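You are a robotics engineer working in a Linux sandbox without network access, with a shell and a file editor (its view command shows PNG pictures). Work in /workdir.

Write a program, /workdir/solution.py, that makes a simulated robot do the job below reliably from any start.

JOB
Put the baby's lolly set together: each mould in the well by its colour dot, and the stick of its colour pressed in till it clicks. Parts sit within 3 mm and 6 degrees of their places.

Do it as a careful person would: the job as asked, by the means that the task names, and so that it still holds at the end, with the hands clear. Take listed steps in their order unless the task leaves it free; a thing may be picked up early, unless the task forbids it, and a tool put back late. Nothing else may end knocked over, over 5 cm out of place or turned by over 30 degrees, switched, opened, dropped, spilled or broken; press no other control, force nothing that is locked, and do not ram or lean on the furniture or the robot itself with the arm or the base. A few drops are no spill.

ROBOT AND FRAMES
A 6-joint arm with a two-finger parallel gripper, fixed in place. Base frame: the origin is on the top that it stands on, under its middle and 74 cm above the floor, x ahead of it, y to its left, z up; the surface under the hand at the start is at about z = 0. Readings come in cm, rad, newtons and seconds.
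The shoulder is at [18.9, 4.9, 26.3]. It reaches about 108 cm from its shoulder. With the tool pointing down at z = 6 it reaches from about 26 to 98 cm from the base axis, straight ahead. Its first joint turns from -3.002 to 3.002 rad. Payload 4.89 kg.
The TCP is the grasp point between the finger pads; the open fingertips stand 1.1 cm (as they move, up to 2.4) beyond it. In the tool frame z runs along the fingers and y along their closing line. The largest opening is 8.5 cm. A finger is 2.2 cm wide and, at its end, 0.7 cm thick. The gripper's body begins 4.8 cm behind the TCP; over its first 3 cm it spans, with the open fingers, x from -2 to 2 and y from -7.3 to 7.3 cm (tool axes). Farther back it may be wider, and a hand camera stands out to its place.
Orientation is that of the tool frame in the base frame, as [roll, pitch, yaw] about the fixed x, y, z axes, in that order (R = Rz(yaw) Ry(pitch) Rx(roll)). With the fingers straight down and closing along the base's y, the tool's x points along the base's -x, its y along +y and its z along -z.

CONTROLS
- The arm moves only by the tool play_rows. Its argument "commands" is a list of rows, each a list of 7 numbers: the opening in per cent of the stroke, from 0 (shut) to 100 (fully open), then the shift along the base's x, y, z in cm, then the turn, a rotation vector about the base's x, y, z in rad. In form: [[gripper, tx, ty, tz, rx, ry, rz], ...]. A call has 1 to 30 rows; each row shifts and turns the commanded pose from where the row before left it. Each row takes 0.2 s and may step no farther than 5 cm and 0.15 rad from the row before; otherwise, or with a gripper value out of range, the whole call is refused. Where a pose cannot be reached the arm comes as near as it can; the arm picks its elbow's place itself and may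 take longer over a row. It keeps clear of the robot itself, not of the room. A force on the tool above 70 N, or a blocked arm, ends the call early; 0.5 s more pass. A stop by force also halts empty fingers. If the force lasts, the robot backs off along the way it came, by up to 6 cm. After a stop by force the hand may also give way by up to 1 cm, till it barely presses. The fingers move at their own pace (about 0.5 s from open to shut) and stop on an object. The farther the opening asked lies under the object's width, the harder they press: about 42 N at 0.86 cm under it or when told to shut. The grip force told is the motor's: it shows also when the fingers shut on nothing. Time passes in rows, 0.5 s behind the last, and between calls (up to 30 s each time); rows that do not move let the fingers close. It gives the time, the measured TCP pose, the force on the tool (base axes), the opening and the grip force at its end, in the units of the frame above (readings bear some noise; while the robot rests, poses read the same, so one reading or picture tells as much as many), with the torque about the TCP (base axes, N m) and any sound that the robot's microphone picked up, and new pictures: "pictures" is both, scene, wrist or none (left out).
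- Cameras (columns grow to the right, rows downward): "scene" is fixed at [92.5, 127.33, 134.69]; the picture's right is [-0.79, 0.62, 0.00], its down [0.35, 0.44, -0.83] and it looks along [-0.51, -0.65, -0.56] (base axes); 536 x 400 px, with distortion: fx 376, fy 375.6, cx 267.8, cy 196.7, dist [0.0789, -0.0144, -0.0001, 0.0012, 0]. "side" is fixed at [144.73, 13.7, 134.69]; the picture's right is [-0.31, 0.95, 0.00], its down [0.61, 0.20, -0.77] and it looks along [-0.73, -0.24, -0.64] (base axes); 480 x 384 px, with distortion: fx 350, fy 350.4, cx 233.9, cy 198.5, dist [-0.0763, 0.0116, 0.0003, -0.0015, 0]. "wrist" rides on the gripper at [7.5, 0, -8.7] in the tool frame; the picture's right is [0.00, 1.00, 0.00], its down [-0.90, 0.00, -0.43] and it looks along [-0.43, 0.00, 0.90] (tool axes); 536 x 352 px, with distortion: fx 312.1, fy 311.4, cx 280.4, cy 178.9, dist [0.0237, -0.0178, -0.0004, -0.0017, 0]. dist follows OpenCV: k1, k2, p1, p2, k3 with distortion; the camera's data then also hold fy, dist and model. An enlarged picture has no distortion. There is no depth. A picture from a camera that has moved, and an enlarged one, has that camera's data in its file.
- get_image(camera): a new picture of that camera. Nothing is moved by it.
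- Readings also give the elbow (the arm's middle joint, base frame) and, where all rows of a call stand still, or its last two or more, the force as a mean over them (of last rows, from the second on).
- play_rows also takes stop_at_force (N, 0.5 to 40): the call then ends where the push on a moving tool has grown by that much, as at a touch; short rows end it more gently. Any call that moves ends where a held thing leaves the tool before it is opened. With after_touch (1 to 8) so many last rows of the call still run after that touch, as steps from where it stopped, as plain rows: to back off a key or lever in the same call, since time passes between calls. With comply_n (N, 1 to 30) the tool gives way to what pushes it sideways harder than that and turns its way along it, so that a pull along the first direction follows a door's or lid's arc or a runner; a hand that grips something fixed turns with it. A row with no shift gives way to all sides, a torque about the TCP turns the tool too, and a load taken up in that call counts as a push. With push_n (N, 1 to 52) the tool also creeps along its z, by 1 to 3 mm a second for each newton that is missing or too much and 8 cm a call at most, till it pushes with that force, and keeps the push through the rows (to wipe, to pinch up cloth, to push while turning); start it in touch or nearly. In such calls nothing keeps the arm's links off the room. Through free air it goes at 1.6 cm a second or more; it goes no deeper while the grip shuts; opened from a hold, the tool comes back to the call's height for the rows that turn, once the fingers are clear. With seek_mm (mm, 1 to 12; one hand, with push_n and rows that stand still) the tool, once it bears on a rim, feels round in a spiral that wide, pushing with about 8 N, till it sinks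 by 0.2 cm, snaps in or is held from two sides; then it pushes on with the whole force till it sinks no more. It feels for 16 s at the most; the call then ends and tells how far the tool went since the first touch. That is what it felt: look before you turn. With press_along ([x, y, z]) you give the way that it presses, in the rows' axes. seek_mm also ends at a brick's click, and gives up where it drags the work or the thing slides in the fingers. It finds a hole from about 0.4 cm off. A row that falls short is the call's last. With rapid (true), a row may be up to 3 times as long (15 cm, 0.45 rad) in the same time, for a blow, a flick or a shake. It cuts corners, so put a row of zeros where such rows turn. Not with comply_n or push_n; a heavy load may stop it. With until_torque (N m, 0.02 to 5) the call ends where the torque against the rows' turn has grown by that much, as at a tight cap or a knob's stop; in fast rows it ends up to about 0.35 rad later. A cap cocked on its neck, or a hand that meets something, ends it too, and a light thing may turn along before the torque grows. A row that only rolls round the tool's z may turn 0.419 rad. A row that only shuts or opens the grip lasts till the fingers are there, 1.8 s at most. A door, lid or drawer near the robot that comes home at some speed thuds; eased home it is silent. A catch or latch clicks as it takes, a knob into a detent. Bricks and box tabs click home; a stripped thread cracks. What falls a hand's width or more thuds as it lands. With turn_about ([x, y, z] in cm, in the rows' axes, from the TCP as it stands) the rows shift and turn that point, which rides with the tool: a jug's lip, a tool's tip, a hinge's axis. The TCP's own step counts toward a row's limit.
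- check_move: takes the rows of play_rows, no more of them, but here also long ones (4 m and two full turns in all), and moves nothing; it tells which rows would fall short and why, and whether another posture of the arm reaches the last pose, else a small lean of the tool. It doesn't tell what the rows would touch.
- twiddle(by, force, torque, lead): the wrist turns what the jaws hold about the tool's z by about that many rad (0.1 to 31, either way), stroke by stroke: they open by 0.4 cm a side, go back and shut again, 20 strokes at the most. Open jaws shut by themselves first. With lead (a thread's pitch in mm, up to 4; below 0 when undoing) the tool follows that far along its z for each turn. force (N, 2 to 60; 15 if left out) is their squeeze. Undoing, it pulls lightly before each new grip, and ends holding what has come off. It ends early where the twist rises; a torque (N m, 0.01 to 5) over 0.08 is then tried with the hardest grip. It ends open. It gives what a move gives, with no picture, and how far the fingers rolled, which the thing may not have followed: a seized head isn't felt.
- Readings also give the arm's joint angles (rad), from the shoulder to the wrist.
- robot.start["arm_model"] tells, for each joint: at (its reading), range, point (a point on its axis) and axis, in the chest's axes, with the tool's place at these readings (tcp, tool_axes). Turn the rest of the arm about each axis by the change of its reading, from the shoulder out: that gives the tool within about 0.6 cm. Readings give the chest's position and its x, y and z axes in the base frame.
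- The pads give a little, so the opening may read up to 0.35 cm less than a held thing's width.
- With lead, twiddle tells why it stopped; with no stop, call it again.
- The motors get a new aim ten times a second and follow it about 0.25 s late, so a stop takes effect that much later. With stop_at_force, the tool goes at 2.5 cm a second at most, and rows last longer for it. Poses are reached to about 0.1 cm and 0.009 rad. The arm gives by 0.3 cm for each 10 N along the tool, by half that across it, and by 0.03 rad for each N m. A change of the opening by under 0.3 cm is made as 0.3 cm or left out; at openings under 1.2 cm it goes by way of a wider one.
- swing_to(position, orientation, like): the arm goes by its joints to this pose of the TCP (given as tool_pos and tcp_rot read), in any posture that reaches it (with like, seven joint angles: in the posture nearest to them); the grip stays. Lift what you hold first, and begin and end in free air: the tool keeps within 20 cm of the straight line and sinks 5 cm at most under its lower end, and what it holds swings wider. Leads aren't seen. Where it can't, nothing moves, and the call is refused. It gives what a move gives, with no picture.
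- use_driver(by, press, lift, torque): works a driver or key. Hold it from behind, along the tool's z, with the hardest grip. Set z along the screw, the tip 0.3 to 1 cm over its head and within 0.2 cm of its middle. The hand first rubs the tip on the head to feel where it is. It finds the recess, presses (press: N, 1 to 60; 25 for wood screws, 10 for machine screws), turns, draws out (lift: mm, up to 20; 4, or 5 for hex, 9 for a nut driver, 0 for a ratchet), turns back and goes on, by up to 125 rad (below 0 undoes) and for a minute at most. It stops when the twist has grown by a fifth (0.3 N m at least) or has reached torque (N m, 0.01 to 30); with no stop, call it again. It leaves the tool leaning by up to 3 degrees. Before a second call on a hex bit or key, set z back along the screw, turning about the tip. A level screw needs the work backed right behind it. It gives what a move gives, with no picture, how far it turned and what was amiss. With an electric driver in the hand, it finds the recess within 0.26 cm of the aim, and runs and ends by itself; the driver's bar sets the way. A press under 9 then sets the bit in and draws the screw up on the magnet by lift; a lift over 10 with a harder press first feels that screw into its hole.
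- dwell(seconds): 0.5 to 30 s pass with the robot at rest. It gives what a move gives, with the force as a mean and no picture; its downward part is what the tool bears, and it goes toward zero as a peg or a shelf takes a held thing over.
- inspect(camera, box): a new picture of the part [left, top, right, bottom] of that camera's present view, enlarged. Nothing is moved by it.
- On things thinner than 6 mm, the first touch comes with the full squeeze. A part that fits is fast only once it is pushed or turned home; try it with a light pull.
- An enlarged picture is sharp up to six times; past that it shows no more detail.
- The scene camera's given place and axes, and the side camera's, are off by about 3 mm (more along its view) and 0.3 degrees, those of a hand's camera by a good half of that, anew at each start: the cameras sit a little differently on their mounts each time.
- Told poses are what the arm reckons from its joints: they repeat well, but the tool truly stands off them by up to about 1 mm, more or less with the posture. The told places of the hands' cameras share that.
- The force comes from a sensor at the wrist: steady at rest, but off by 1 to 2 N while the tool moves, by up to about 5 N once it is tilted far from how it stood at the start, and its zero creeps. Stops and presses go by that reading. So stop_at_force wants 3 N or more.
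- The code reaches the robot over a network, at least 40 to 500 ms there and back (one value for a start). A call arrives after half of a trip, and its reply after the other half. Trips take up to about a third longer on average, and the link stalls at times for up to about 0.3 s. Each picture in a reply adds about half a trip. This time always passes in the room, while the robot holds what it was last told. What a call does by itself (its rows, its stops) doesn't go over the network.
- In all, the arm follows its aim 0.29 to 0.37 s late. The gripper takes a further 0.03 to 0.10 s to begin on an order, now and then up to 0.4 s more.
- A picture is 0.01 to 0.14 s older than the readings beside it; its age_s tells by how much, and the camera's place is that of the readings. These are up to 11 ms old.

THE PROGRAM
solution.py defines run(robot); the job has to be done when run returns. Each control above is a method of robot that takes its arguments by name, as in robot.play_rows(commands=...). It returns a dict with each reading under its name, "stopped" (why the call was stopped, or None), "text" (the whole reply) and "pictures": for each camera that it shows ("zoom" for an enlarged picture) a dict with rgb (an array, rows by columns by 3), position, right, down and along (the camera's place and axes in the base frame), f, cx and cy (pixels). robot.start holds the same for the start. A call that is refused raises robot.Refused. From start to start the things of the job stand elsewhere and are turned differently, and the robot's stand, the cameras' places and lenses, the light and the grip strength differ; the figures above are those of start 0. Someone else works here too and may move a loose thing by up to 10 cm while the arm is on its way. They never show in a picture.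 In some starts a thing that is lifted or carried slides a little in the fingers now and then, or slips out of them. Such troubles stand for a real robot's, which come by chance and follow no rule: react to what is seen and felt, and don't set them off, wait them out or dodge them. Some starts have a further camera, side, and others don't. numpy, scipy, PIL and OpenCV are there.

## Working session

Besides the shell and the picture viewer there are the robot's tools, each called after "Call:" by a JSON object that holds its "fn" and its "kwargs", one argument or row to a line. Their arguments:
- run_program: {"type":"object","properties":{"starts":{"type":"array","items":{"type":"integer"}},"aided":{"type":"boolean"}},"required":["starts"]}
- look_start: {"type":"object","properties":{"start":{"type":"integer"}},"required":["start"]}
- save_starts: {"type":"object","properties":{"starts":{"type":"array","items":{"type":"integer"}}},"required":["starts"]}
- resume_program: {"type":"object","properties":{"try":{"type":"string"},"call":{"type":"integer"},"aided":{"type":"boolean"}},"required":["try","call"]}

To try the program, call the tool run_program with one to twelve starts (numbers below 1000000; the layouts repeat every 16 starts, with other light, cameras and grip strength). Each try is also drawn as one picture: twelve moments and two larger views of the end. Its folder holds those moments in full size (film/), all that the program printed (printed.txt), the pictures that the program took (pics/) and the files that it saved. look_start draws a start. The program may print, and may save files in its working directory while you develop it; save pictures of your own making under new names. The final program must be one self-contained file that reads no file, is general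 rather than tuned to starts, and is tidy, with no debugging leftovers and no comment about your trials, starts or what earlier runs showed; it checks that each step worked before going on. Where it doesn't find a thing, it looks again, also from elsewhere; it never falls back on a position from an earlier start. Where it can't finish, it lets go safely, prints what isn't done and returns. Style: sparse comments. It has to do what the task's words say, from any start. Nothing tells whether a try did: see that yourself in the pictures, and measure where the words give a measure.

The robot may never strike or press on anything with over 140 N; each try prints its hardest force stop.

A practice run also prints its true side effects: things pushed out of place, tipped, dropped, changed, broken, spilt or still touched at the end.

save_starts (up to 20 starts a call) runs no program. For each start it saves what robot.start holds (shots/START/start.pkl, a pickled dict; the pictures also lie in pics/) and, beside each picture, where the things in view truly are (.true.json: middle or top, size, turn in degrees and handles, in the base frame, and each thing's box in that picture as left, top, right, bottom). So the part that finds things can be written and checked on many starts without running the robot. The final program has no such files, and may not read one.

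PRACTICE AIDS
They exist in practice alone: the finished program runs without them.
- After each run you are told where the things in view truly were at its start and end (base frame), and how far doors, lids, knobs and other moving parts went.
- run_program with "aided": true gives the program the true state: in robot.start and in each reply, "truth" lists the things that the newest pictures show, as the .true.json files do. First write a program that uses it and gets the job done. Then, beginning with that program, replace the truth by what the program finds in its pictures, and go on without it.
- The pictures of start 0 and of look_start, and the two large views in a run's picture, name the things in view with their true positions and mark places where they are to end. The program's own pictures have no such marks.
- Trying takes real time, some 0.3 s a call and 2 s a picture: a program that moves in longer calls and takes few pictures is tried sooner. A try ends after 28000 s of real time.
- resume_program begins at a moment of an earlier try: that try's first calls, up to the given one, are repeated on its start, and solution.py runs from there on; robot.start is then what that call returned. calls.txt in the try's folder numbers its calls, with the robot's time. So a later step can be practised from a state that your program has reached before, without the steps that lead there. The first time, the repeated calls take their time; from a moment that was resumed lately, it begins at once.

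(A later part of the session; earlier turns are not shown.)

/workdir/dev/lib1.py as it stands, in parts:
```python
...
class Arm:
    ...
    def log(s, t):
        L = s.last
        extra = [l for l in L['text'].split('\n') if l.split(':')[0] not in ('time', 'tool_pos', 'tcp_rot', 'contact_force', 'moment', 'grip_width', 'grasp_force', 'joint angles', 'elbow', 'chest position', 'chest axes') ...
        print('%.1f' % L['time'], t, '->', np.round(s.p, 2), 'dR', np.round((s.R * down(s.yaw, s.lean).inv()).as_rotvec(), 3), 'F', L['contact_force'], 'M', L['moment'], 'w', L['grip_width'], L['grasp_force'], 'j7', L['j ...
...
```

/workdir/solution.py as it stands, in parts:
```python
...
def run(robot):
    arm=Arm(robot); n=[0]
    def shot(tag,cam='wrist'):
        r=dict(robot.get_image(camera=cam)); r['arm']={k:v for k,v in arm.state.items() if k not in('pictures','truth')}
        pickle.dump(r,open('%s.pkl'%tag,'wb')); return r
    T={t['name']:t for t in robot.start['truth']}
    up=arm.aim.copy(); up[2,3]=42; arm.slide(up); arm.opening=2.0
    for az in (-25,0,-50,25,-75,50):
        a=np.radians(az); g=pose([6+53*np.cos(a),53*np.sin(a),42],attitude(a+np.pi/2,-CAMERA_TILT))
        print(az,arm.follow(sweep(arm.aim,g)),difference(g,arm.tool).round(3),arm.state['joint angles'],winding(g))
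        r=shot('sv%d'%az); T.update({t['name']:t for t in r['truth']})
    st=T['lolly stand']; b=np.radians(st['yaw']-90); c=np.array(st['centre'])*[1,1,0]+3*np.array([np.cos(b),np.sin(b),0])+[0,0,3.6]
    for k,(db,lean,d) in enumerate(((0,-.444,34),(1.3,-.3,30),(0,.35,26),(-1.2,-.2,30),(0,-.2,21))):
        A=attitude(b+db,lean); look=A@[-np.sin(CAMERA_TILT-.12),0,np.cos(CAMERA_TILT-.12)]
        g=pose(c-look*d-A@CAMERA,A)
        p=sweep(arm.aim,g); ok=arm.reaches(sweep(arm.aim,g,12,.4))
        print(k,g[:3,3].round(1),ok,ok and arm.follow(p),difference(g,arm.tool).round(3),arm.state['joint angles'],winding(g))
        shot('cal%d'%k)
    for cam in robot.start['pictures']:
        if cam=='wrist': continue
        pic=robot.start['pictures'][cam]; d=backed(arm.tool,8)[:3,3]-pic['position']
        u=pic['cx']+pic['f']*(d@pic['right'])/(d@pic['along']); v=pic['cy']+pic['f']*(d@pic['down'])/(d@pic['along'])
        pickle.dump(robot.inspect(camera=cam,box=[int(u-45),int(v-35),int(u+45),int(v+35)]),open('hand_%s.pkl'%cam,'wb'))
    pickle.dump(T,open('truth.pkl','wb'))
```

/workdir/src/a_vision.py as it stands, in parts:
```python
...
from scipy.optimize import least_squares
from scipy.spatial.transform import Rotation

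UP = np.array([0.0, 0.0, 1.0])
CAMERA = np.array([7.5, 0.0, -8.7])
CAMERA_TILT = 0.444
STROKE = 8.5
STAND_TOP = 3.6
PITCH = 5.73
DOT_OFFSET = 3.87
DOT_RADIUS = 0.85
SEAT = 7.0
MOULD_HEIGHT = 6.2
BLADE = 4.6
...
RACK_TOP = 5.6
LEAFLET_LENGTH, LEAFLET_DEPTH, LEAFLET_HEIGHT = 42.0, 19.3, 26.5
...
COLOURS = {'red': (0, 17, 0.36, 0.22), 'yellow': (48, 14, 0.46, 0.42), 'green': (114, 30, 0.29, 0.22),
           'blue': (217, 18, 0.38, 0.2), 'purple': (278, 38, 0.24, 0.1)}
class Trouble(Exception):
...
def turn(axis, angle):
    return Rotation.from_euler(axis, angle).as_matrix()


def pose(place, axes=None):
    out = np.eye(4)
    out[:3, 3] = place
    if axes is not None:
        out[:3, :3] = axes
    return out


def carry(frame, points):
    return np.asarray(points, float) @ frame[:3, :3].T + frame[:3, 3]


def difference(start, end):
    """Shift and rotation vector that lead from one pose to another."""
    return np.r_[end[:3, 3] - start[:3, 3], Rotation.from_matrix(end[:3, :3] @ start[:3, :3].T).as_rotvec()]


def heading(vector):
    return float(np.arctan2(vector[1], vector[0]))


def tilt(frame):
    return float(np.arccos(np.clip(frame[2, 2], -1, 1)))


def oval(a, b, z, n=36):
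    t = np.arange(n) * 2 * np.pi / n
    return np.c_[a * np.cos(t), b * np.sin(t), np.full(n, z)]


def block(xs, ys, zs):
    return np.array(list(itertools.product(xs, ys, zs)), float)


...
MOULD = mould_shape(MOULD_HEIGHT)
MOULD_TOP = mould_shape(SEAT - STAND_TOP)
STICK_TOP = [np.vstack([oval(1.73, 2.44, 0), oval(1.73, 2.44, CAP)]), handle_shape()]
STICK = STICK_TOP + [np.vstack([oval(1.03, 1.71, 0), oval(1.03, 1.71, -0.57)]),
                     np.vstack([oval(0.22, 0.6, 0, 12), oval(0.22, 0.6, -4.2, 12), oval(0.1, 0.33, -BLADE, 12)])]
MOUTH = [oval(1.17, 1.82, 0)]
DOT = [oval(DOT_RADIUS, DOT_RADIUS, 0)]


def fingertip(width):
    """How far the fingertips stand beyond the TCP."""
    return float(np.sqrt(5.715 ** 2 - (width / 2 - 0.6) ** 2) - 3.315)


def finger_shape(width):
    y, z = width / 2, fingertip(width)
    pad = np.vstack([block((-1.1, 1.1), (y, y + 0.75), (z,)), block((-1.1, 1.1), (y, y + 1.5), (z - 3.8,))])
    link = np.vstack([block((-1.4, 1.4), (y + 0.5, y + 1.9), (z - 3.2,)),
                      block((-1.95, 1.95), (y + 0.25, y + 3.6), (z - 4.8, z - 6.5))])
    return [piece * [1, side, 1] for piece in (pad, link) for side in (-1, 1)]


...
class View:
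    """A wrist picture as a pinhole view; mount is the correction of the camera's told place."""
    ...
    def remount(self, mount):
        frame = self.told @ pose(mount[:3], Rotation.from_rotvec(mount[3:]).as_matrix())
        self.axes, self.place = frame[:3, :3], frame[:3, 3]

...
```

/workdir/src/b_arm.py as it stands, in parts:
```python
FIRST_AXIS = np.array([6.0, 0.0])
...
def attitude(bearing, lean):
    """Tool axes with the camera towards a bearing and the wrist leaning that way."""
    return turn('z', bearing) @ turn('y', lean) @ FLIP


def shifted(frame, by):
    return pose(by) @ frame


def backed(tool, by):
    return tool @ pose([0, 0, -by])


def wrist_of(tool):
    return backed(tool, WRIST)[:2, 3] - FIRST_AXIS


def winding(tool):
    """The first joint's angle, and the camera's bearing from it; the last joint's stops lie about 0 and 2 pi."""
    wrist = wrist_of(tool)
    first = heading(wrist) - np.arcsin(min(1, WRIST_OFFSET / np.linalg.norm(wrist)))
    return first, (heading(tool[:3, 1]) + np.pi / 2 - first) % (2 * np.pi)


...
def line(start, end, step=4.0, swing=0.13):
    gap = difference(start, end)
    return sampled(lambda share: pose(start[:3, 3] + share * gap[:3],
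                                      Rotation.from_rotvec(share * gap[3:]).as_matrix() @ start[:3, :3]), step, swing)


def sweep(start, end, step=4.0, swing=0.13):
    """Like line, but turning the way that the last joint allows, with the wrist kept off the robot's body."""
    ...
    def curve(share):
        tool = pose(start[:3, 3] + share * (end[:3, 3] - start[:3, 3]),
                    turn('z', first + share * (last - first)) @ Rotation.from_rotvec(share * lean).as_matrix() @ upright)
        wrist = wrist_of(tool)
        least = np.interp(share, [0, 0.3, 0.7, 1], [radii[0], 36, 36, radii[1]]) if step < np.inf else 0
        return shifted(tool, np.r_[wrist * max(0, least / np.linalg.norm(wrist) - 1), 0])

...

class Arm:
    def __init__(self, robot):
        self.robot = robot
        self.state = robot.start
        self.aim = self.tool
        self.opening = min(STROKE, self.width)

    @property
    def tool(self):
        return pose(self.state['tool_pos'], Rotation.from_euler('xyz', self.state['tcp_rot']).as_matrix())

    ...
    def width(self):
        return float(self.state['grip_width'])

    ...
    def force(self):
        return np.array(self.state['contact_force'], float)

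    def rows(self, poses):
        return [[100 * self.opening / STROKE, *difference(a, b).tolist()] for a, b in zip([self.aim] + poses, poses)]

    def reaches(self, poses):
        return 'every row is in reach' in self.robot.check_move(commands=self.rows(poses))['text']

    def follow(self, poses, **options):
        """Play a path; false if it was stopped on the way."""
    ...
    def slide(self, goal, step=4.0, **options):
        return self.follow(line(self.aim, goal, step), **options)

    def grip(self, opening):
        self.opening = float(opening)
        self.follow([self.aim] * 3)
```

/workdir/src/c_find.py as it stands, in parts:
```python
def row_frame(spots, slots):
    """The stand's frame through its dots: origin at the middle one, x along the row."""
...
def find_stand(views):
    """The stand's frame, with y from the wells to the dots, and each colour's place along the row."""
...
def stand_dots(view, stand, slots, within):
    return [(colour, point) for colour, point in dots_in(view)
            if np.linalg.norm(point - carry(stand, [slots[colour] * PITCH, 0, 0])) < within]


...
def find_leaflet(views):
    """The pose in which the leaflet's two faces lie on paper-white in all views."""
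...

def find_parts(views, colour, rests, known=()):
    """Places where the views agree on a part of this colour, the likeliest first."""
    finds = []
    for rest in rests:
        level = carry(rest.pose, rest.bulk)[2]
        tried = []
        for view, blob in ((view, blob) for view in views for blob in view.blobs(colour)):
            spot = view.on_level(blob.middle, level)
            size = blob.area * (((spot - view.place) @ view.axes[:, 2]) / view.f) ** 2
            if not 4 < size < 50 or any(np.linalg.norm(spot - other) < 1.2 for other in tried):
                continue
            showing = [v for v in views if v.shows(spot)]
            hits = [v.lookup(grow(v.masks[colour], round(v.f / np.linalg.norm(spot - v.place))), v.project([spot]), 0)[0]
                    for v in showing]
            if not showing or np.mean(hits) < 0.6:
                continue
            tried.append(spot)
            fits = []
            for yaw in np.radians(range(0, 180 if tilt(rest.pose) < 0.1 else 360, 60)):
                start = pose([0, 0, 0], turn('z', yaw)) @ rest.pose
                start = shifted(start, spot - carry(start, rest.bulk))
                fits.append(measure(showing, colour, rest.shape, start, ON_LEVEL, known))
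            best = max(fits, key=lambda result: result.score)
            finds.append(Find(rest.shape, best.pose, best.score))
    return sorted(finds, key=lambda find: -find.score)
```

View /tmp/a.png

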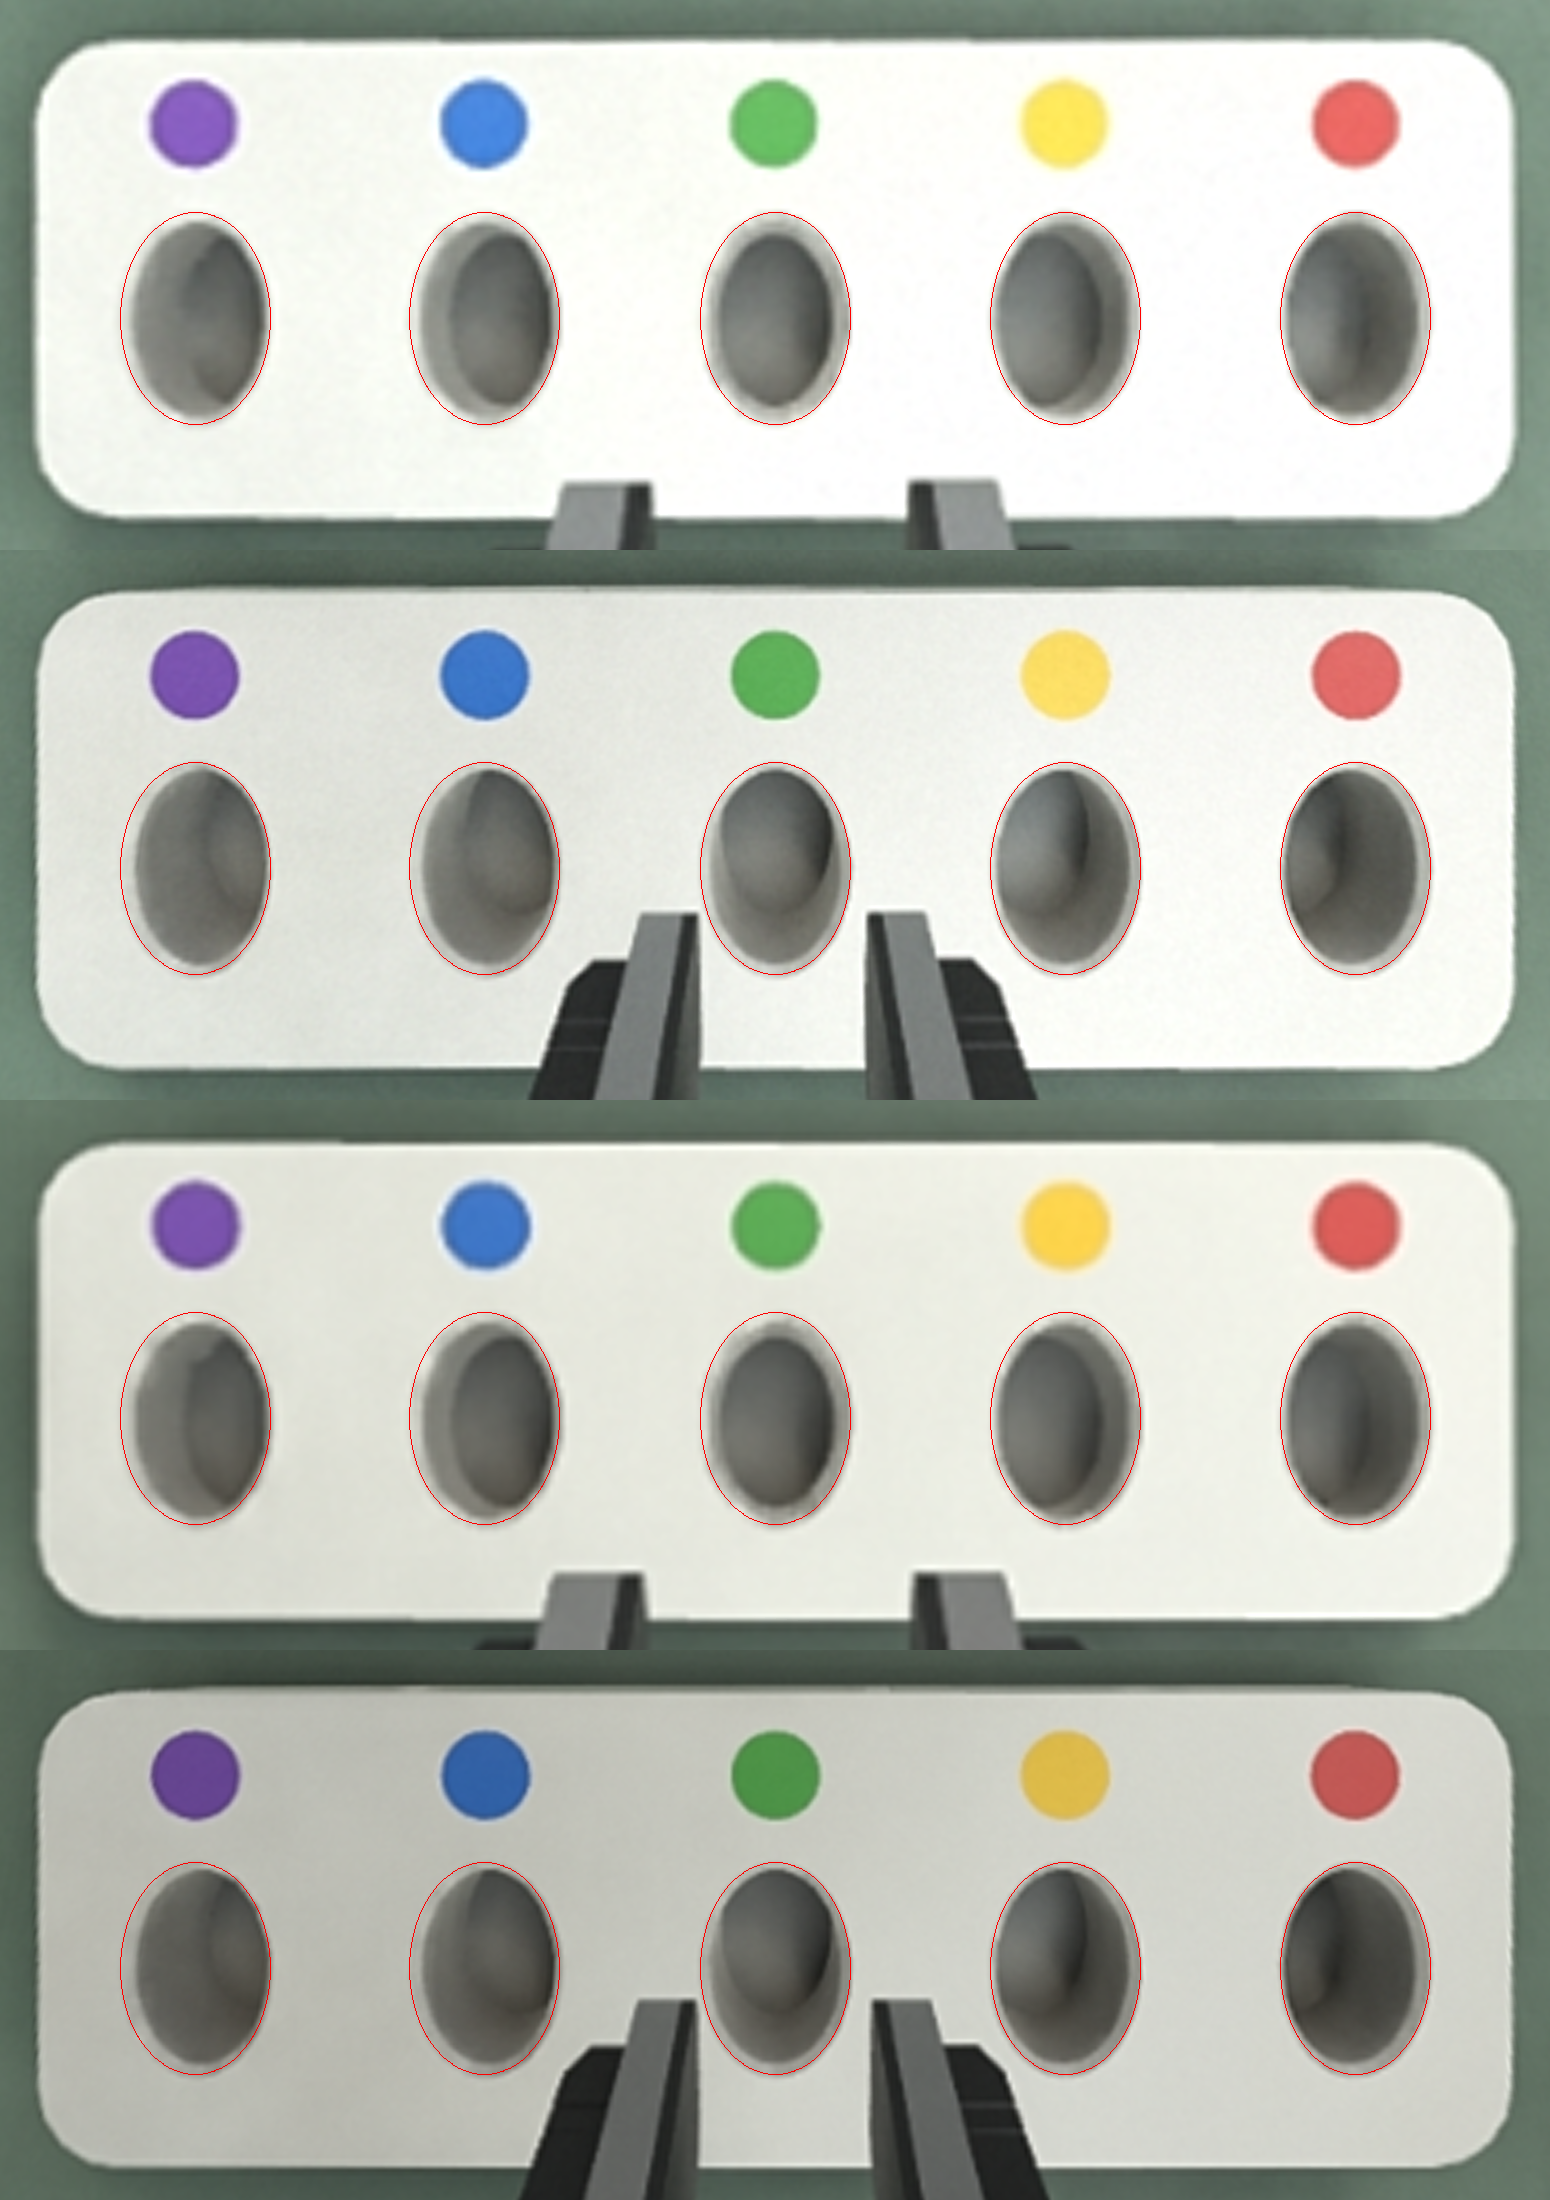

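```bash
cd /workdir; python3 - <<'EOF'
s=open('src/a_vision.py').read()
s=s.replace("PITCH = 5.73","PITCH = 5.8").replace("DOT_OFFSET = 3.87","DOT_OFFSET = 3.9")
s=s.replace("from scipy.spatial.transform import Rotation","from scipy.spatial import ConvexHull\nfrom scipy.spatial.transform import Rotation")
s=s.replace("MOUTH = [oval","LOLLY = STICK_TOP + MOULD_TOP\nMOUTH = [oval")
s=s.replace("DOT = [oval(DOT_RADIUS, DOT_RADIUS, 0)]\n","""DOT = [oval(DOT_RADIUS, DOT_RADIUS, 0)]
TABLE = [block((-300, 300), (-300, 300), (-50, 0))]
STAND = [block((-14.75, 14.75), (-7.85, 1.65), (-STAND_TOP, 0))]
RACK = [block((-3.6, 3.6), (-2.8, 2.8), (-RACK_TOP, 0))]
LEAFLET = [np.vstack([block((-1, 1), (-1, 1), (0,)), block((-1, 1), (0,), (2,))])
           * [LEAFLET_LENGTH, LEAFLET_DEPTH, LEAFLET_HEIGHT] / 2]
""")
open('src/a_vision.py','w').write(s)
s=open('src/b_arm.py').read()
s=s.replace(" if step < np.inf else 0","")
s=s.replace('''class Arm:
''','''def hand_shape(width):
    y, z = width / 2, fingertip(width)
    link = np.vstack([block((-1.4, 1.4), (y, y + 2), (z - 3.6,)), block((-2, 2), (y, 6.4 + y / 4), (-6.2, -8.5))])
    camera = np.vstack([block((6.3, 10), (-1.5, 1.5), (-11.8, -8.1)), block((3.5,), (-1, 1), (-14, -11))])
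    return finger_shape(width)[:2] + [link, link * [1, -1, 1], camera, block((-2, 2), (-4, 4), (-7.8, -4.8)),
                                      np.vstack([oval(4, 4, -7.8, 12), oval(4.3, 4.3, -19, 12)]),
                                      np.vstack([oval(6, 6, -19, 12), oval(6, 6, -31, 12)])]


def solids(shape, frame=np.eye(4)):
    return [(points, ConvexHull(points).equations) for points in (carry(frame, piece) for piece in shape)]


def beyond(points, faces):
    return (points @ faces[:, :3].T + faces[:, 3]).min(0).max()


def clearance(shape, frames, obstacles, enough=4.0):
    """The least gap between a shape, in any of these poses, and the obstacles."""
    pieces, whole = solids(shape), np.vstack(shape)
    least = enough
    for frame in frames:
        placed, inverse = carry(frame, whole), np.linalg.inv(frame)
        for points, faces in obstacles:
            if beyond(placed, faces) < least:
                local = carry(inverse, points)
                least = min(least, *(max(beyond(local, own), beyond(carry(frame, piece), faces)) for piece, own in pieces))
    return least


class Arm:
''')
s=s.replace('''        return [[100 * self.opening / STROKE, *difference(a, b).tolist()] for a, b in zip([self.aim] + poses, poses)]
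''','''        poses = [pose(frame[:3, 3].round(2), frame[:3, :3]) for frame in [self.aim] + poses]
        return [[100 * self.opening / STROKE, *difference(a, b).tolist()] for a, b in zip(poses, poses[1:])]
''')
s+='''
    def settle(self):
        """In free air, draw the reckoned aim towards where the tool stands."""
        gap = difference(self.aim, self.tool) * 0.3
        self.aim = pose(self.aim[:3, 3] + gap[:3], Rotation.from_rotvec(gap[3:]).as_matrix() @ self.aim[:3, :3])
'''
open('src/b_arm.py','w').write(s)
EOF
cat > src/d_job.py <<'EOF'


SAFE = 12.5
SURVEY_HEIGHT = 42
PAD = 1.15
HALF_TURN = pose([0, 0, 0], turn('z', np.pi))
LOOSE = [3, 3, 1, 0.3, 0.3, 1]
IN_HAND = [0.7, 0.1, 0.7, 0.02, 0.3, 0.04]
PRESS_LIMIT = 48

# hold: height of the pads' grip; widths: across the faces and across the edges; lean: the best slant of the hand
Kind = namedtuple('Kind', 'body seated depth hold widths squeeze lean')
KINDS = {'mould': Kind(MOULD, MOULD_TOP, MOULD_HEIGHT, -0.75, (2.7, 4.0), 0.3, 0.0),
         'stick': Kind(STICK, LOLLY, BLADE, 2.3, (1.2, 2.6), 0.9, 0.44)}
Grasp = namedtuple('Grasp', 'tool width opening')


class Part:
    def __init__(self, colour, name):
        self.colour, self.name, self.kind = colour, name, KINDS[name]
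        self.pose = self.shape = self.perch = self.last_seen = None
        self.done = False

    def __str__(self):
        return f'{self.colour} {self.name}'

    def lies(self, shape, frame):
        self.shape, self.pose, self.last_seen = shape, frame, frame[:3, 3]
        if shape is STICK_TOP and abs(frame[2, 3] - RACK_TOP) < 0.6:
            self.perch = frame


def misfit(frame, place):
    """How far a part is shifted and turned from a place; half a turn makes no difference."""
    gaps = [difference(place @ flip, frame) for flip in (np.eye(4), HALF_TURN)]
    return np.linalg.norm(gaps[0][:3]), min(np.linalg.norm(gap[3:]) for gap in gaps)


def viewpoint(point, bearing, lean, distance):
    """The tool pose from which the camera sees a point a little above the fingers."""
    axes = attitude(bearing, lean)
    sight = axes @ [-np.sin(CAMERA_TILT - 0.15), 0, np.cos(CAMERA_TILT - 0.15)]
    return pose(point - distance * sight - axes @ CAMERA, axes)


def plausible(tool):
    return np.linalg.norm(wrist_of(tool)) > 24 and 0.1 < winding(tool)[1] < 2 * np.pi - 0.1


class Job:
    def __init__(self, robot):
        self.robot = robot
        self.arm = Arm(robot)
        self.mount = np.zeros(6)
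        self.stand = self.slots = None
        self.leaflet = []
        self.parts = [Part(colour, name) for colour in COLOURS for name in KINDS]
        self.held = self.grip = None

    # What is known

    def place(self, part):
        return self.stand @ pose([self.slots[part.colour] * PITCH, -DOT_OFFSET, SEAT - STAND_TOP])

    def twin(self, part):
        return next(other for other in self.parts if other.colour == part.colour and other is not part)

    def lookalikes(self, part):
        twin = self.twin(part)
        things = [(DOT, self.stand @ pose([self.slots[part.colour] * PITCH, 0, 0]))]
        if twin.pose is not None and not (part.pose is not None and misfit(twin.pose, part.pose)[0] < 3):
            things.append((twin.shape, twin.pose))
        return things

    def obstacles(self, part):
        things = [(TABLE, np.eye(4)), (STAND, self.stand)]
        things += [(RACK, other.perch) for other in self.parts if other.perch is not None]
        things += [(other.shape, other.pose) for other in self.parts if other is not part and other.pose is not None]
        return [solid for thing in things for solid in solids(*thing)]

    def outline(self):
        load = [carry(self.grip, piece) for piece in self.held.kind.body] if self.held else []
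        return hand_shape(max(self.arm.opening, self.arm.width)) + load

    # Moving

    def raised(self, tool, level):
        return shifted(tool, UP * max(0, level - carry(tool, np.vstack(self.outline()))[:, 2].min()))

    def route(self, start, goal, level, *pace):
        up, over = self.raised(start, level), self.raised(goal, level)
        return line(start, up, *pace) + sweep(up, over, *pace) + line(over, goal, *pace)

    def way(self, goal):
        """A path above the parts and clear of the leaflet, or None."""
        start, outline = self.arm.aim, self.outline()
        if not plausible(goal):
            return None
        wanted = min(3.0, clearance(outline, [start, goal], self.leaflet) - 0.3)
        for level in (SAFE, SAFE + 6, SAFE + 12, LEAFLET_HEIGHT + 4):
            path = self.route(start, goal, level)
            if clearance(outline, path, self.leaflet) >= wanted and self.arm.reaches(self.route(start, goal, level, 12, 0.45)):
                return path
        return None

    def travel(self, *goals):
        """Go to the first of these poses that has a way to it."""
        for goal in goals:
            path = clearance(self.outline(), [goal], self.leaflet) > 0.5 and self.way(goal)
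            if path:
                self.must(self.arm.follow(path))
                self.arm.settle()
                return goal
        raise Trouble('no way to there')

    def must(self, arrived):
        self.feel()
        if not arrived:
            raise Trouble(f'the arm was stopped: {self.arm.state["stopped"]}')

    def feel(self):
        if self.held and self.arm.width < self.arm.opening + 0.1:
            part, self.held = self.held, None
            part.last_seen = self.arm.tool[:3, 3]
            raise Trouble(f'the {part} slipped out')

    def let_go(self):
        self.arm.grip(min(STROKE, self.arm.width + 0.7))
        self.held = None

    def withdraw(self):
        if not self.held:
            self.arm.slide(backed(self.arm.aim, min(5, max(0, SAFE - self.arm.aim[2, 3]))), 1.5)
        self.arm.slide(self.raised(self.arm.aim, SAFE), 1.5)

    # Looking

    def look(self):
        picture = self.robot.get_image(camera='wrist')['pictures']['wrist']
        return View(picture, self.arm.tool, self.arm.width, self.mount)

    def overviews(self, azimuths, radius):
        views = []
        for azimuth in np.radians(azimuths):
            place = np.r_[FIRST_AXIS + radius * np.array([np.cos(azimuth), np.sin(azimuth)]), SURVEY_HEIGHT]
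            self.travel(pose(place, attitude(azimuth + np.pi / 2, -CAMERA_TILT)))
            views.append(self.look())
        return views

    def survey(self):
        self.must(self.arm.slide(shifted(self.arm.aim, UP * max(0, SURVEY_HEIGHT - self.arm.aim[2, 3]))))
        self.arm.opening = 1.5
        views = []
        for azimuths, radius in (((-80, -60, -40, -20, 0, 20), 53), ((40, 60), 53), ((30, 0, -30, -60, -95), 42)):
            views += self.overviews(azimuths, radius)
            found = find_stand(views)
            if found:
                self.stand, self.slots = found
                for colour in COLOURS:
                    self.sort_out(views, colour)
                if all(part.pose is not None for part in self.parts):
                    break
        if self.stand is None:
            raise Trouble('the stand is not in sight')
        leaflet = find_leaflet(views)
        if leaflet.score > 60:
            self.leaflet = solids(LEAFLET, leaflet.pose)
        self.parts.sort(key=lambda part: -self.slots[part.colour])
        return views

    def sort_out(self, views, colour):
        """Tell the mould and the stick of a colour apart: each spot goes to the shape that fits it better."""
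        finds = [(find, part) for part in self.parts if part.colour == colour
                 for find in find_parts(views, colour, RESTS[part.name][:1]) if find.score > 0.66]
        taken = {}
        for find, part in sorted(finds, key=lambda pair: -pair[0].score):
            if part not in taken and all(misfit(find.pose, other)[0] > 3.5 for other in taken.values()):
                taken[part] = find.pose
                part.lies(find.shape, find.pose)

    def calibrate(self, views):
        front = heading(self.stand[:, 1])
        for bearing, lean, distance in ((0, -0.44, 34), (1.3, -0.3, 30), (0, 0.35, 26), (-1.2, -0.2, 30), (0, -0.2, 21)):
            goal = viewpoint(self.stand[:3, 3], front + bearing, lean, distance)
            if clearance(self.outline(), [goal], self.leaflet) > 3 and self.way(goal):
                self.travel(goal)
                views = views + [self.look()]
        self.mount, error = calibrate(views, self.stand, self.slots)
        views[-1].remount(self.mount)
        if error > 0.05 or not self.track_stand(views[-1]):
            raise Trouble('the views of the stand disagree')

    def set_stand(self, frame):
        for part in self.parts:
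            if part.pose is not None and part.shape in (MOULD_TOP, LOLLY):
                part.pose = frame @ np.linalg.inv(self.stand) @ part.pose
        self.stand = frame

    def track_stand(self, view):
        spots = stand_dots(view, self.stand, self.slots, 0.8)
        if len({colour for colour, _ in spots}) < 3:
            return False
        frame, error = row_frame(spots, self.slots)
        if error < 0.12:
            self.set_stand(frame)
        return error < 0.12

    def see_stand(self, part):
        for _ in range(3):
            middle = carry(self.stand, [np.clip(self.slots[part.colour], -1, 1) * PITCH, 0, 0])
            front = heading(self.stand[:, 1])
            self.travel(*(self.raised(viewpoint(middle, front + bearing, lean, 23), SAFE)
                          for bearing, lean in ((0, -0.1), (0, -0.4), (0.8, -0.3), (-0.8, -0.3), (np.pi, -0.2))))
            if self.track_stand(self.look()):
                return
            self.seek_stand()
        raise Trouble('the dots are not in sight')

    def seek_stand(self):
        views, azimuth = [], np.degrees(heading(self.stand[:2, 3] - FIRST_AXIS))
        for offset in (-15, -30, 0, -45, 15):
            views += self.overviews([azimuth + offset], 53)
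            found = find_stand(views)
            if found and found[1] == self.slots:
                return self.set_stand(found[0])

    def remeasure(self, part, view):
        """Fit a resting part anew; how far it is from where it was thought to be."""
        known = self.lookalikes(part)
        result = measure([view], part.colour, part.shape, part.pose, ON_LEVEL, known)
        if result.score < 0.85:
            loose = measure([view], part.colour, part.shape, part.pose, LOOSE, known)
            result = loose if loose.score > result.score + 0.08 else result
        if result.score < 0.7:
            part.pose = None
            raise Trouble(f'the {part} is not where it was')
        shift, angle = misfit(result.pose, part.pose)
        part.lies(part.shape, result.pose)
        return shift + 2 * angle

    def seek(self, part):
        known = self.lookalikes(part)
        twin = self.twin(part)

        def found(views):
            finds = [find for find in find_parts(views, part.colour, RESTS[part.name], known) if find.score > 0.75
                     and not (twin.pose is not None and misfit(find.pose, twin.pose)[0] < 3.5)]
            if finds:
                part.lies(finds[0].shape, finds[0].pose)
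            return bool(finds)

        self.arm.opening = 1.5
        if part.last_seen is not None:
            spot, views = part.last_seen * [1, 1, 0], []
            for side in (2.2, 3.3, 4.4):
                bearing = heading(spot[:2] - FIRST_AXIS) + side
                goal = viewpoint(spot, bearing, -0.3, 40)
                if clearance(self.outline(), [goal], self.leaflet) > 3 and self.way(goal):
                    self.travel(goal)
                    views.append(self.look())
            if found(views):
                return
        if not found(self.overviews((-85, -65, -45, -25, -5, 15, 35), 53)):
            raise Trouble(f'the {part} is not in sight')

    def check_grip(self, view):
        """Fit the held part anew; how far it has slid in the fingers."""
        part, before = self.held, view.tool @ self.grip
        result = measure([view], part.colour, part.kind.body, before, IN_HAND, self.lookalikes(part), view.tool[:3, :3])
        if result.score < 0.7:
            return 0
        shift, angle = misfit(result.pose, before)
        if shift > 0.15 or angle > 0.025:
            self.grip = np.linalg.inv(view.tool) @ result.pose
        return shift + part.kind.depth * angle

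    # Handling

    def deliveries(self, part, grip, width):
        """The ways round in which the hand has room to bring a part home, the handier first."""
        hand, obstacles, options = hand_shape(width + 0.7), self.obstacles(part), []
        for flip in (np.eye(4), HALF_TURN):
            tool = self.place(part) @ flip @ np.linalg.inv(grip)
            poses = [tool, shifted(tool, 4 * UP), shifted(tool, 10 * UP), backed(tool, 7)]
            if plausible(tool) and clearance(hand, poses, obstacles) > 0.05 and clearance(hand, poses, self.leaflet) > 1.5:
                options.append((-tool[:3, 0] @ self.stand[:3, 1], flip, poses))
        for _, flip, poses in sorted(options, key=lambda option: option[0]):
            if self.arm.reaches(self.route(self.arm.aim, poses[2], SAFE, 12, 0.45) + poses[1::-1]):
                yield flip

    def choose_grasp(self, part):
        kind, options = part.kind, []
        for quarter, lean in itertools.product(range(4), np.radians((-55, -45, -35, -25, -12, 0, 12, 25, 32, 40, 48, 55))):
            tool = part.pose @ backed(pose(UP * kind.hold, attitude(quarter * np.pi / 2, lean)), PAD)
            slant, edgewise = np.arccos(-tool[2, 2]), quarter % 2 == 0
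            if slant < 1.05 and abs(tool[2, 1]) < 0.4 and plausible(tool):
                # The camera sees a held stick's blade only where the hand leans its way.
                cost = abs(lean - kind.lean) + 0.6 * (lean < kind.lean - 0.05 and kind.lean > 0) + 0.7 * edgewise
                room = clearance(hand_shape(4), [tool, backed(tool, 10)], self.leaflet, 5)
                if room > 1:
                    cost += max(0, slant - 0.7) + 0.15 * (5 - room) + 0.05 * abs(winding(tool)[1] - np.pi)
                    options.append((cost, tool, kind.widths[int(edgewise)]))
        obstacles = self.obstacles(part)
        for _, tool, width in sorted(options, key=lambda option: option[0]):
            poses = [backed(tool, back) for back in (10, 7, 4.5, 2, 0)] + [shifted(tool, UP * z) for z in (4, 8, 12)]
            opening = next((width + gap for gap in (2.0, 1.4, 0.9)
                            if clearance(hand_shape(width + gap), poses, obstacles) > 0.1), None)
            grasp = Grasp(np.linalg.inv(part.pose) @ tool, width, opening)
            inward = np.r_[-0.6 * wrist_of(tool) / np.linalg.norm(wrist_of(tool)), 0]
            poses = [shifted(frame, inward) for frame in poses]
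            if (opening and self.arm.reaches(self.route(self.arm.aim, poses[0], SAFE, 12, 0.45) + poses[2::2])
                    and next(self.deliveries(part, np.linalg.inv(grasp.tool), width), None) is not None):
                return grasp
        raise Trouble(f'there is no room to grasp the {part}')

    def pick(self, part):
        arm = self.arm
        if part.pose is None:
            self.seek(part)
        for _ in range(3):
            grasp = self.choose_grasp(part)
            arm.opening = grasp.opening
            self.travel(backed(part.pose @ grasp.tool, 10))
            if self.remeasure(part, self.look()) < 1.2:
                break
        for back, allowed in ((4.5, 0.8), (0, 0.6)):
            self.must(arm.slide(backed(part.pose @ grasp.tool, back), 0.5, stop_at_force=5))
            arm.settle()
            if self.remeasure(part, self.look()) > allowed:
                raise Trouble(f'the {part} has moved')
        self.must(arm.slide(part.pose @ grasp.tool))
        arm.grip(grasp.width - part.kind.squeeze)
        if abs(arm.width - grasp.width) > 0.25:
            self.let_go()
            raise Trouble(f'the fingers missed the {part}')
        self.held, self.grip, part.pose = part, np.linalg.inv(grasp.tool), None
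        self.must(arm.slide(shifted(arm.aim, UP * part.kind.depth), 1.2))

    def deliver(self, part):
        arm = self.arm
        self.see_stand(part)
        flip = next(self.deliveries(part, self.grip, arm.width), None)
        if flip is None:
            raise Trouble(f'there is no room to bring the {part} home')

        def above(height):
            return shifted(self.place(part) @ flip @ np.linalg.inv(self.grip), UP * height)

        for _ in range(3):
            self.travel(above(SAFE + part.kind.depth - SEAT))
            view = self.look()
            self.track_stand(view)
            if self.check_grip(view) < 0.8:
                break
        if part.name == 'mould':
            self.seat(above)
        else:
            self.press(above)
        self.let_go()
        part.lies(part.kind.seated, self.place(part))
        self.must(arm.slide(backed(arm.aim, 7), 1.5))

    def seat(self, above):
        arm = self.arm
        self.must(arm.slide(above(4.2), 0.5, stop_at_force=4))
        view = self.look()
        self.track_stand(view)
        self.check_grip(view)
        self.must(arm.slide(above(3.8), 0.4, stop_at_force=4))
        arm.slide(above(-0.6), 0.25, stop_at_force=4)
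        self.feel()
        if arm.tool[2, 3] > above(0.5)[2, 3]:
            raise Trouble('the mould did not go into its well')

    def press(self, above):
        arm = self.arm
        self.must(arm.slide(above(BLADE + 1), 0.5, stop_at_force=4))
        rest = arm.force
        self.must(arm.slide(above(2.8), 0.4, stop_at_force=4))
        height, clicked = 2.8, False
        while not clicked and height > -2 and (arm.force - rest)[2] < PRESS_LIMIT:
            height -= 0.45 if height > 0.7 and (arm.force - rest)[2] < 12 else 0.2
            self.must(arm.slide(above(height), 0.15))
            clicked = any(word in arm.state['text'].partition('heard:')[2] for word in ('snap', 'click'))
        self.must(arm.slide(shifted(arm.aim, UP * max(0, arm.tool[2, 3] - arm.aim[2, 3]))))
        if not clicked:
            raise Trouble('the stick did not click')

    def inspect(self, part, view):
        self.remeasure(part, view)
        shift, angle = misfit(part.pose, self.place(part))
        part.done = shift < 0.35 and angle < 0.1
        if not part.done:
            raise Trouble(f'the {part} is not in its place')

    def fit_in(self, part):
        for _ in range(6):
            try:
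                if not self.held:
                    self.pick(part)
                self.deliver(part)
                return self.inspect(part, self.look())
            except Trouble as trouble:
                print(f'{part}: {trouble}')
                self.withdraw()

    def work(self):
        self.calibrate(self.survey())
        for part in self.parts:
            if part.name == 'mould' or self.twin(part).done:
                self.fit_in(part)


def run(robot):
    job = Job(robot)
    try:
        job.work()
    except (Trouble, robot.Refused) as trouble:
        print(f'Stopped: {trouble}')
    job.withdraw()
    left = [str(part) for part in job.parts if not part.done]
    print('Not done: ' + ', '.join(left) if left else 'The lolly set is put together.')
EOF
sed -i 's/part.shape in (MOULD_TOP, LOLLY)/part.shape is part.kind.seated/' src/d_job.py
cat > src/z_dev.py <<'EOF'


# ---- development tracer (never part of the final file)
import pickle as _pk, sys as _sys, time as _time, traceback as _tb
_log=open('trace.txt','w'); _S={'n':0,'truth':{},'job':None,'t':0,'calls':0}
def _p(*a):
    print('%6.1f'%_S['t'],*a,file=_log); _log.flush()
_print=print
def print(*a,**k):
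    if 'file' in k: return _print(*a,**k)
    _print('%.0f s (call %d):'%(_S['t'],_S['calls']),*a); _p('!!!!',*a)
def _f(x,n=2): return '['+' '.join('%.*f'%(n,v) for v in np.ravel(x))+']'
def _caller():
    f=_sys._getframe(2); out=[]
    while f and len(out)<2:
        if f.f_code.co_name not in('follow','slide','grip','reaches','must','look','_look','<genexpr>','_measure','measure') : out.append(f.f_code.co_name)
        f=f.f_back
    return '<'.join(out)
class _Proxy:
    def __init__(s,r): s.r=r; s.start=r.start; s.Refused=r.Refused
    def __getattr__(s,name):
        def call(**k):
            rep=getattr(s.r,name)(**k); _S['calls']+=1; _S['rep']=rep
            for t in rep.get('truth') or []:
                o=_S['truth'].get(t['name']); j=_S['job']
                if o and np.linalg.norm(np.subtract(o['centre'],t['centre']))>.25 and not (j.held and t['name']==j.held.colour+' lolly '+j.held.name):
                    _p('   MOVED',t['name'],o['centre'],o.get('yaw'),o.get('tilt'),'->',t['centre'],t.get('yaw'),t.get('tilt'))
                _S['truth'][t['name']]=t
            if name=='check_move':
                if 'every row is in reach' not in rep['text']: _p('#%d'%_S['calls'],'check',_caller(),len(k['commands']),rep['text'][:200].replace('\n',' | '))
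            elif 'tool_pos' in rep:
                _S['t']=rep['time']
                extra=[l for l in rep['text'].split('\n') if l.split(':')[0] not in('time','tool_pos','tcp_rot','contact_force','moment','grip_width','grasp_force','joint angles','elbow','chest position','chest axes','mean force') and not l.startswith('joints allow')]
                _p('#%d'%_S['calls'],_caller(),len(k.get('commands',[])),_f(rep['tool_pos']),'F',_f(rep['contact_force'],1),'M',_f(rep['moment']),'w',rep['grip_width'],rep['grasp_force'],'j7',rep['joint angles'][6],' | '.join(extra)[:260])
            return rep
        return call
_look0=Job.look
def _look(self):
    v=_look0(self); _S['n']+=1; r=dict(_S['rep']); r['arm']={k:x for k,x in self.arm.state.items() if k not in('pictures','truth')}
    r['mount']=self.mount; r['stand']=self.stand; r['grip']=self.grip if self.held else None; r['held']=str(self.held)
    _pk.dump(r,open('v%03d.pkl'%_S['n'],'wb')); _p('#%d'%_S['calls'],'LOOK v%03d'%_S['n'],_caller(),'drift',_f(difference(self.arm.aim,self.arm.tool)[:3]),'bearing %.0f slant %.0f'%(np.degrees(heading(v.tool[:,1])+np.pi/2),np.degrees(np.arccos(-v.tool[2,2]))))
    return v
Job.look=_look
def _desc(colour,name,T):
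    c=carry(T,[0,0,-3.1 if name=='mould' else -.5]); t=_S['truth'].get(colour+' lolly '+name)
    s='%s yaw %.1f tilt %.1f'%(_f(c),np.degrees(heading(T[:,0])),np.degrees(tilt(T)))
    if t: s+=' | err %s yaw %.1f true tilt %s'%(_f(c-t['centre']),(np.degrees(heading(T[:,0]))-t['yaw']+90)%180-90,t['tilt'])
    return s
_measure0=measure
def measure(views,colour,shape,start,slack,*a,**k):
    r=_measure0(views,colour,shape,start,slack,*a,**k); who=_caller()
    if not who.startswith('find_parts'):
        name='mould' if shape is MOULD or shape is MOULD_TOP else 'stick'
        _p('     fit',who,colour,name,'score %.2f'%r.score,_desc(colour,name,r.pose),'moved',_f(misfit(r.pose,start),3))
        if who.startswith('check_grip'): _p('         prior',_desc(colour,name,start),'slide',_f(np.kron(np.eye(2),views[0].tool[:3,:3].T)@difference(start,r.pose),3))
    return r
_fp0=find_parts
def find_parts(views,colour,rests,*a,**k):
    F=_fp0(views,colour,rests,*a,**k); name='mould' if rests[0].shape is MOULD else 'stick'
    for f in F[:2 if len(rests)==1 else 4]: _p('     find',colour,name,'%.2f'%f.score,_desc(colour,name,f.pose))
    return F
_ts0=Job.track_stand
def _ts(self,view):
    old=self.stand; ok=_ts0(self,view); _p('     stand',ok,len(stand_dots(view,self.stand,self.slots,.8)),_f(carry(self.stand,[0,-3.1,0])),'%.2f'%np.degrees(heading(self.stand[:,0])),'shift',_f(difference(old,self.stand)[[0,1,5]],3),'mount',_f(self.mount[:3])); return ok
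Job.track_stand=_ts
_init0=Job.__init__
def _init(self,robot): _S['job']=self; _init0(self,robot)
Job.__init__=_init
_run0=run
def run(robot):
    try: _run0(_Proxy(robot))
    except Exception: _p(_tb.format_exc()); raise
    _p('cpu %.1f'%_time.process_time())
EOF
cat > dev/build.sh <<'EOF'
#!/bin/bash
cd /workdir; if [ "$1" = final ]; then cat src/[a-y]_*.py > solution.py; else cat src/[a-z]_*.py > solution.py; fi; (cd /tmp; python3 -c "import sys; sys.dont_write_bytecode=True; sys.path.insert(0,'/workdir'); import solution"); wc -l solution.py
EOF
chmod +x dev/build.sh; dev/build.sh
```

```text
1123 solution.py
```

Call:
{"fn": "run_program", "kwargs": {
  "starts": [0],
  "aided": true
}}

```text
start 0: the program ran to its end; ended at 734 s after 562 calls; force stops 0; side effects: wj green mould is still touched; picture: runs/010_start0/film.png
truly, at the start (base frame, cm): lolly stand middle [46.7, -23.5, 1.8], turned 180.0 degrees; red lolly mould middle [83.2, -29.0, 3.5], turned -170.0 degrees; yellow lolly mould middle [70.8, -22.1, 3.5], turned -170.0 degrees; green lolly mould middle [81.6, -20.1, 3.5], turned -170.0 degrees; blue lolly mould middle [72.4, -30.9, 3.5], turned -170.0 degrees; purple lolly mould middle [77.0, -25.5, 3.5], turned -170.0 degrees; red lolly stick middle [15.8, -37.7, 5.1], turned -96.0 degrees; yellow lolly stick middle [17.6, -21.6, 5.1], turned -96.0 degrees; green lolly stick middle [16.4, -32.3, 5.1], turned -96.0 degrees; blue lolly stick middle [18.2, -16.2, 5.1], turned -96.0 degrees; purple lolly stick middle [17.0, -27.0, 5.1], turned -96.0 degrees; leaflet middle [46.9, -50.1, 13.3], turned 179.0 degrees; cream stick tray middle [17.0, -27.0, 2.8], turned 174.0 degrees
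truly, at the end (base frame, cm): lolly stand middle [46.7, -23.5, 1.8], turned 180.0 degrees; red lolly mould middle [52.4, -24.4, 3.9], turned -180.0 degrees; yellow lolly mould middle [35.1, -24.2, 9.8], turned -179.0 degrees; green lolly mould middle [35.0, -24.2, 15.5], turned -179.0 degrees; blue lolly mould middle [72.4, -30.9, 3.5], turned -170.0 degrees; purple lolly mould middle [77.0, -25.5, 3.5], turned -170.0 degrees; red lolly stick middle [52.4, -24.4, 6.5], turned 0.0 degrees; yellow lolly stick middle [17.6, -21.6, 5.1], turned -96.0 degrees; green lolly stick middle [16.4, -32.3, 5.1], turned -96.0 degrees; blue lolly stick middle [18.2, -16.2, 5.1], turned -96.0 degrees; purple lolly stick middle [17.0, -27.0, 5.1], turned -96.0 degrees; cream stick tray middle [17.0, -27.0, 2.8], turned 174.0 degrees; leaflet middle [46.9, -50.1, 13.3], turned 179.0 degrees
: the force on the tool changed by as much as was asked; the commanded pose now lies on the row's line, as far along as the tool got
624 s (call 470): blue mould: the arm was stopped: stopped in row 16: the force on the tool changed by as much as was asked; the commanded pose now lies on the row's line, as far along as the tool got
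635 s (call 479): blue mould: the arm was stopped: stopped in row 16: the force on the tool changed by as much as was asked; the commanded pose now lies on the row's line, as far along as the tool got
645 s (call 488): blue mould: the arm was stopped: stopped in row 15: the force on the tool changed by as much as was asked; the commanded pose now lies on the row's line, as far along as the tool got
656 s (call 497): blue mould: the arm was stopped: stopped in row 15: the force on the tool changed by as much as was asked; the commanded pose now lies on the row's line, as far along as the tool got
666 s (call 506): blue mould: the arm was stopped: stopped in row 15: the force on the tool changed by as much as was asked; the commanded pose now lies on the row's line, as far along as the tool got
677 s (call 515): purple mould: the arm was stopped: stopped in row 15: the force on the tool changed by as much as was asked; the commanded pose now lies on the row's line, as far along as the tool got
688 s (call 524): purple mould: the arm was stopped: stopped in row 14: the force on the tool changed by as much as was asked; the commanded pose now lies on the row's line, as far along as the tool got
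699 s (call 533): purple mould: the arm was stopped: stopped in row 15: the force on the tool changed by as much as was asked; the commanded pose now lies on the row's line, as far along as the tool got
710 s (call 542): purple mould: the arm was stopped: stopped in row 14: the force on the tool changed by as much as was asked; the commanded pose now lies on the row's line, as far along as the tool got
721 s (call 551): purple mould: the arm was stopped: stopped in row 15: the force on the tool changed by as much as was asked; the commanded pose now lies on the row's line, as far along as the tool got
731 s (call 560): purple mould: the arm was stopped: stopped in row 14: the force on the tool changed by as much as was asked; the commanded pose now lies on the row's line, as far along as the tool got
734 s (call 562): Not done: red stick, yellow mould, yellow stick, green mould, green stick, blue mould, blue stick, purple mould, purple stick
```

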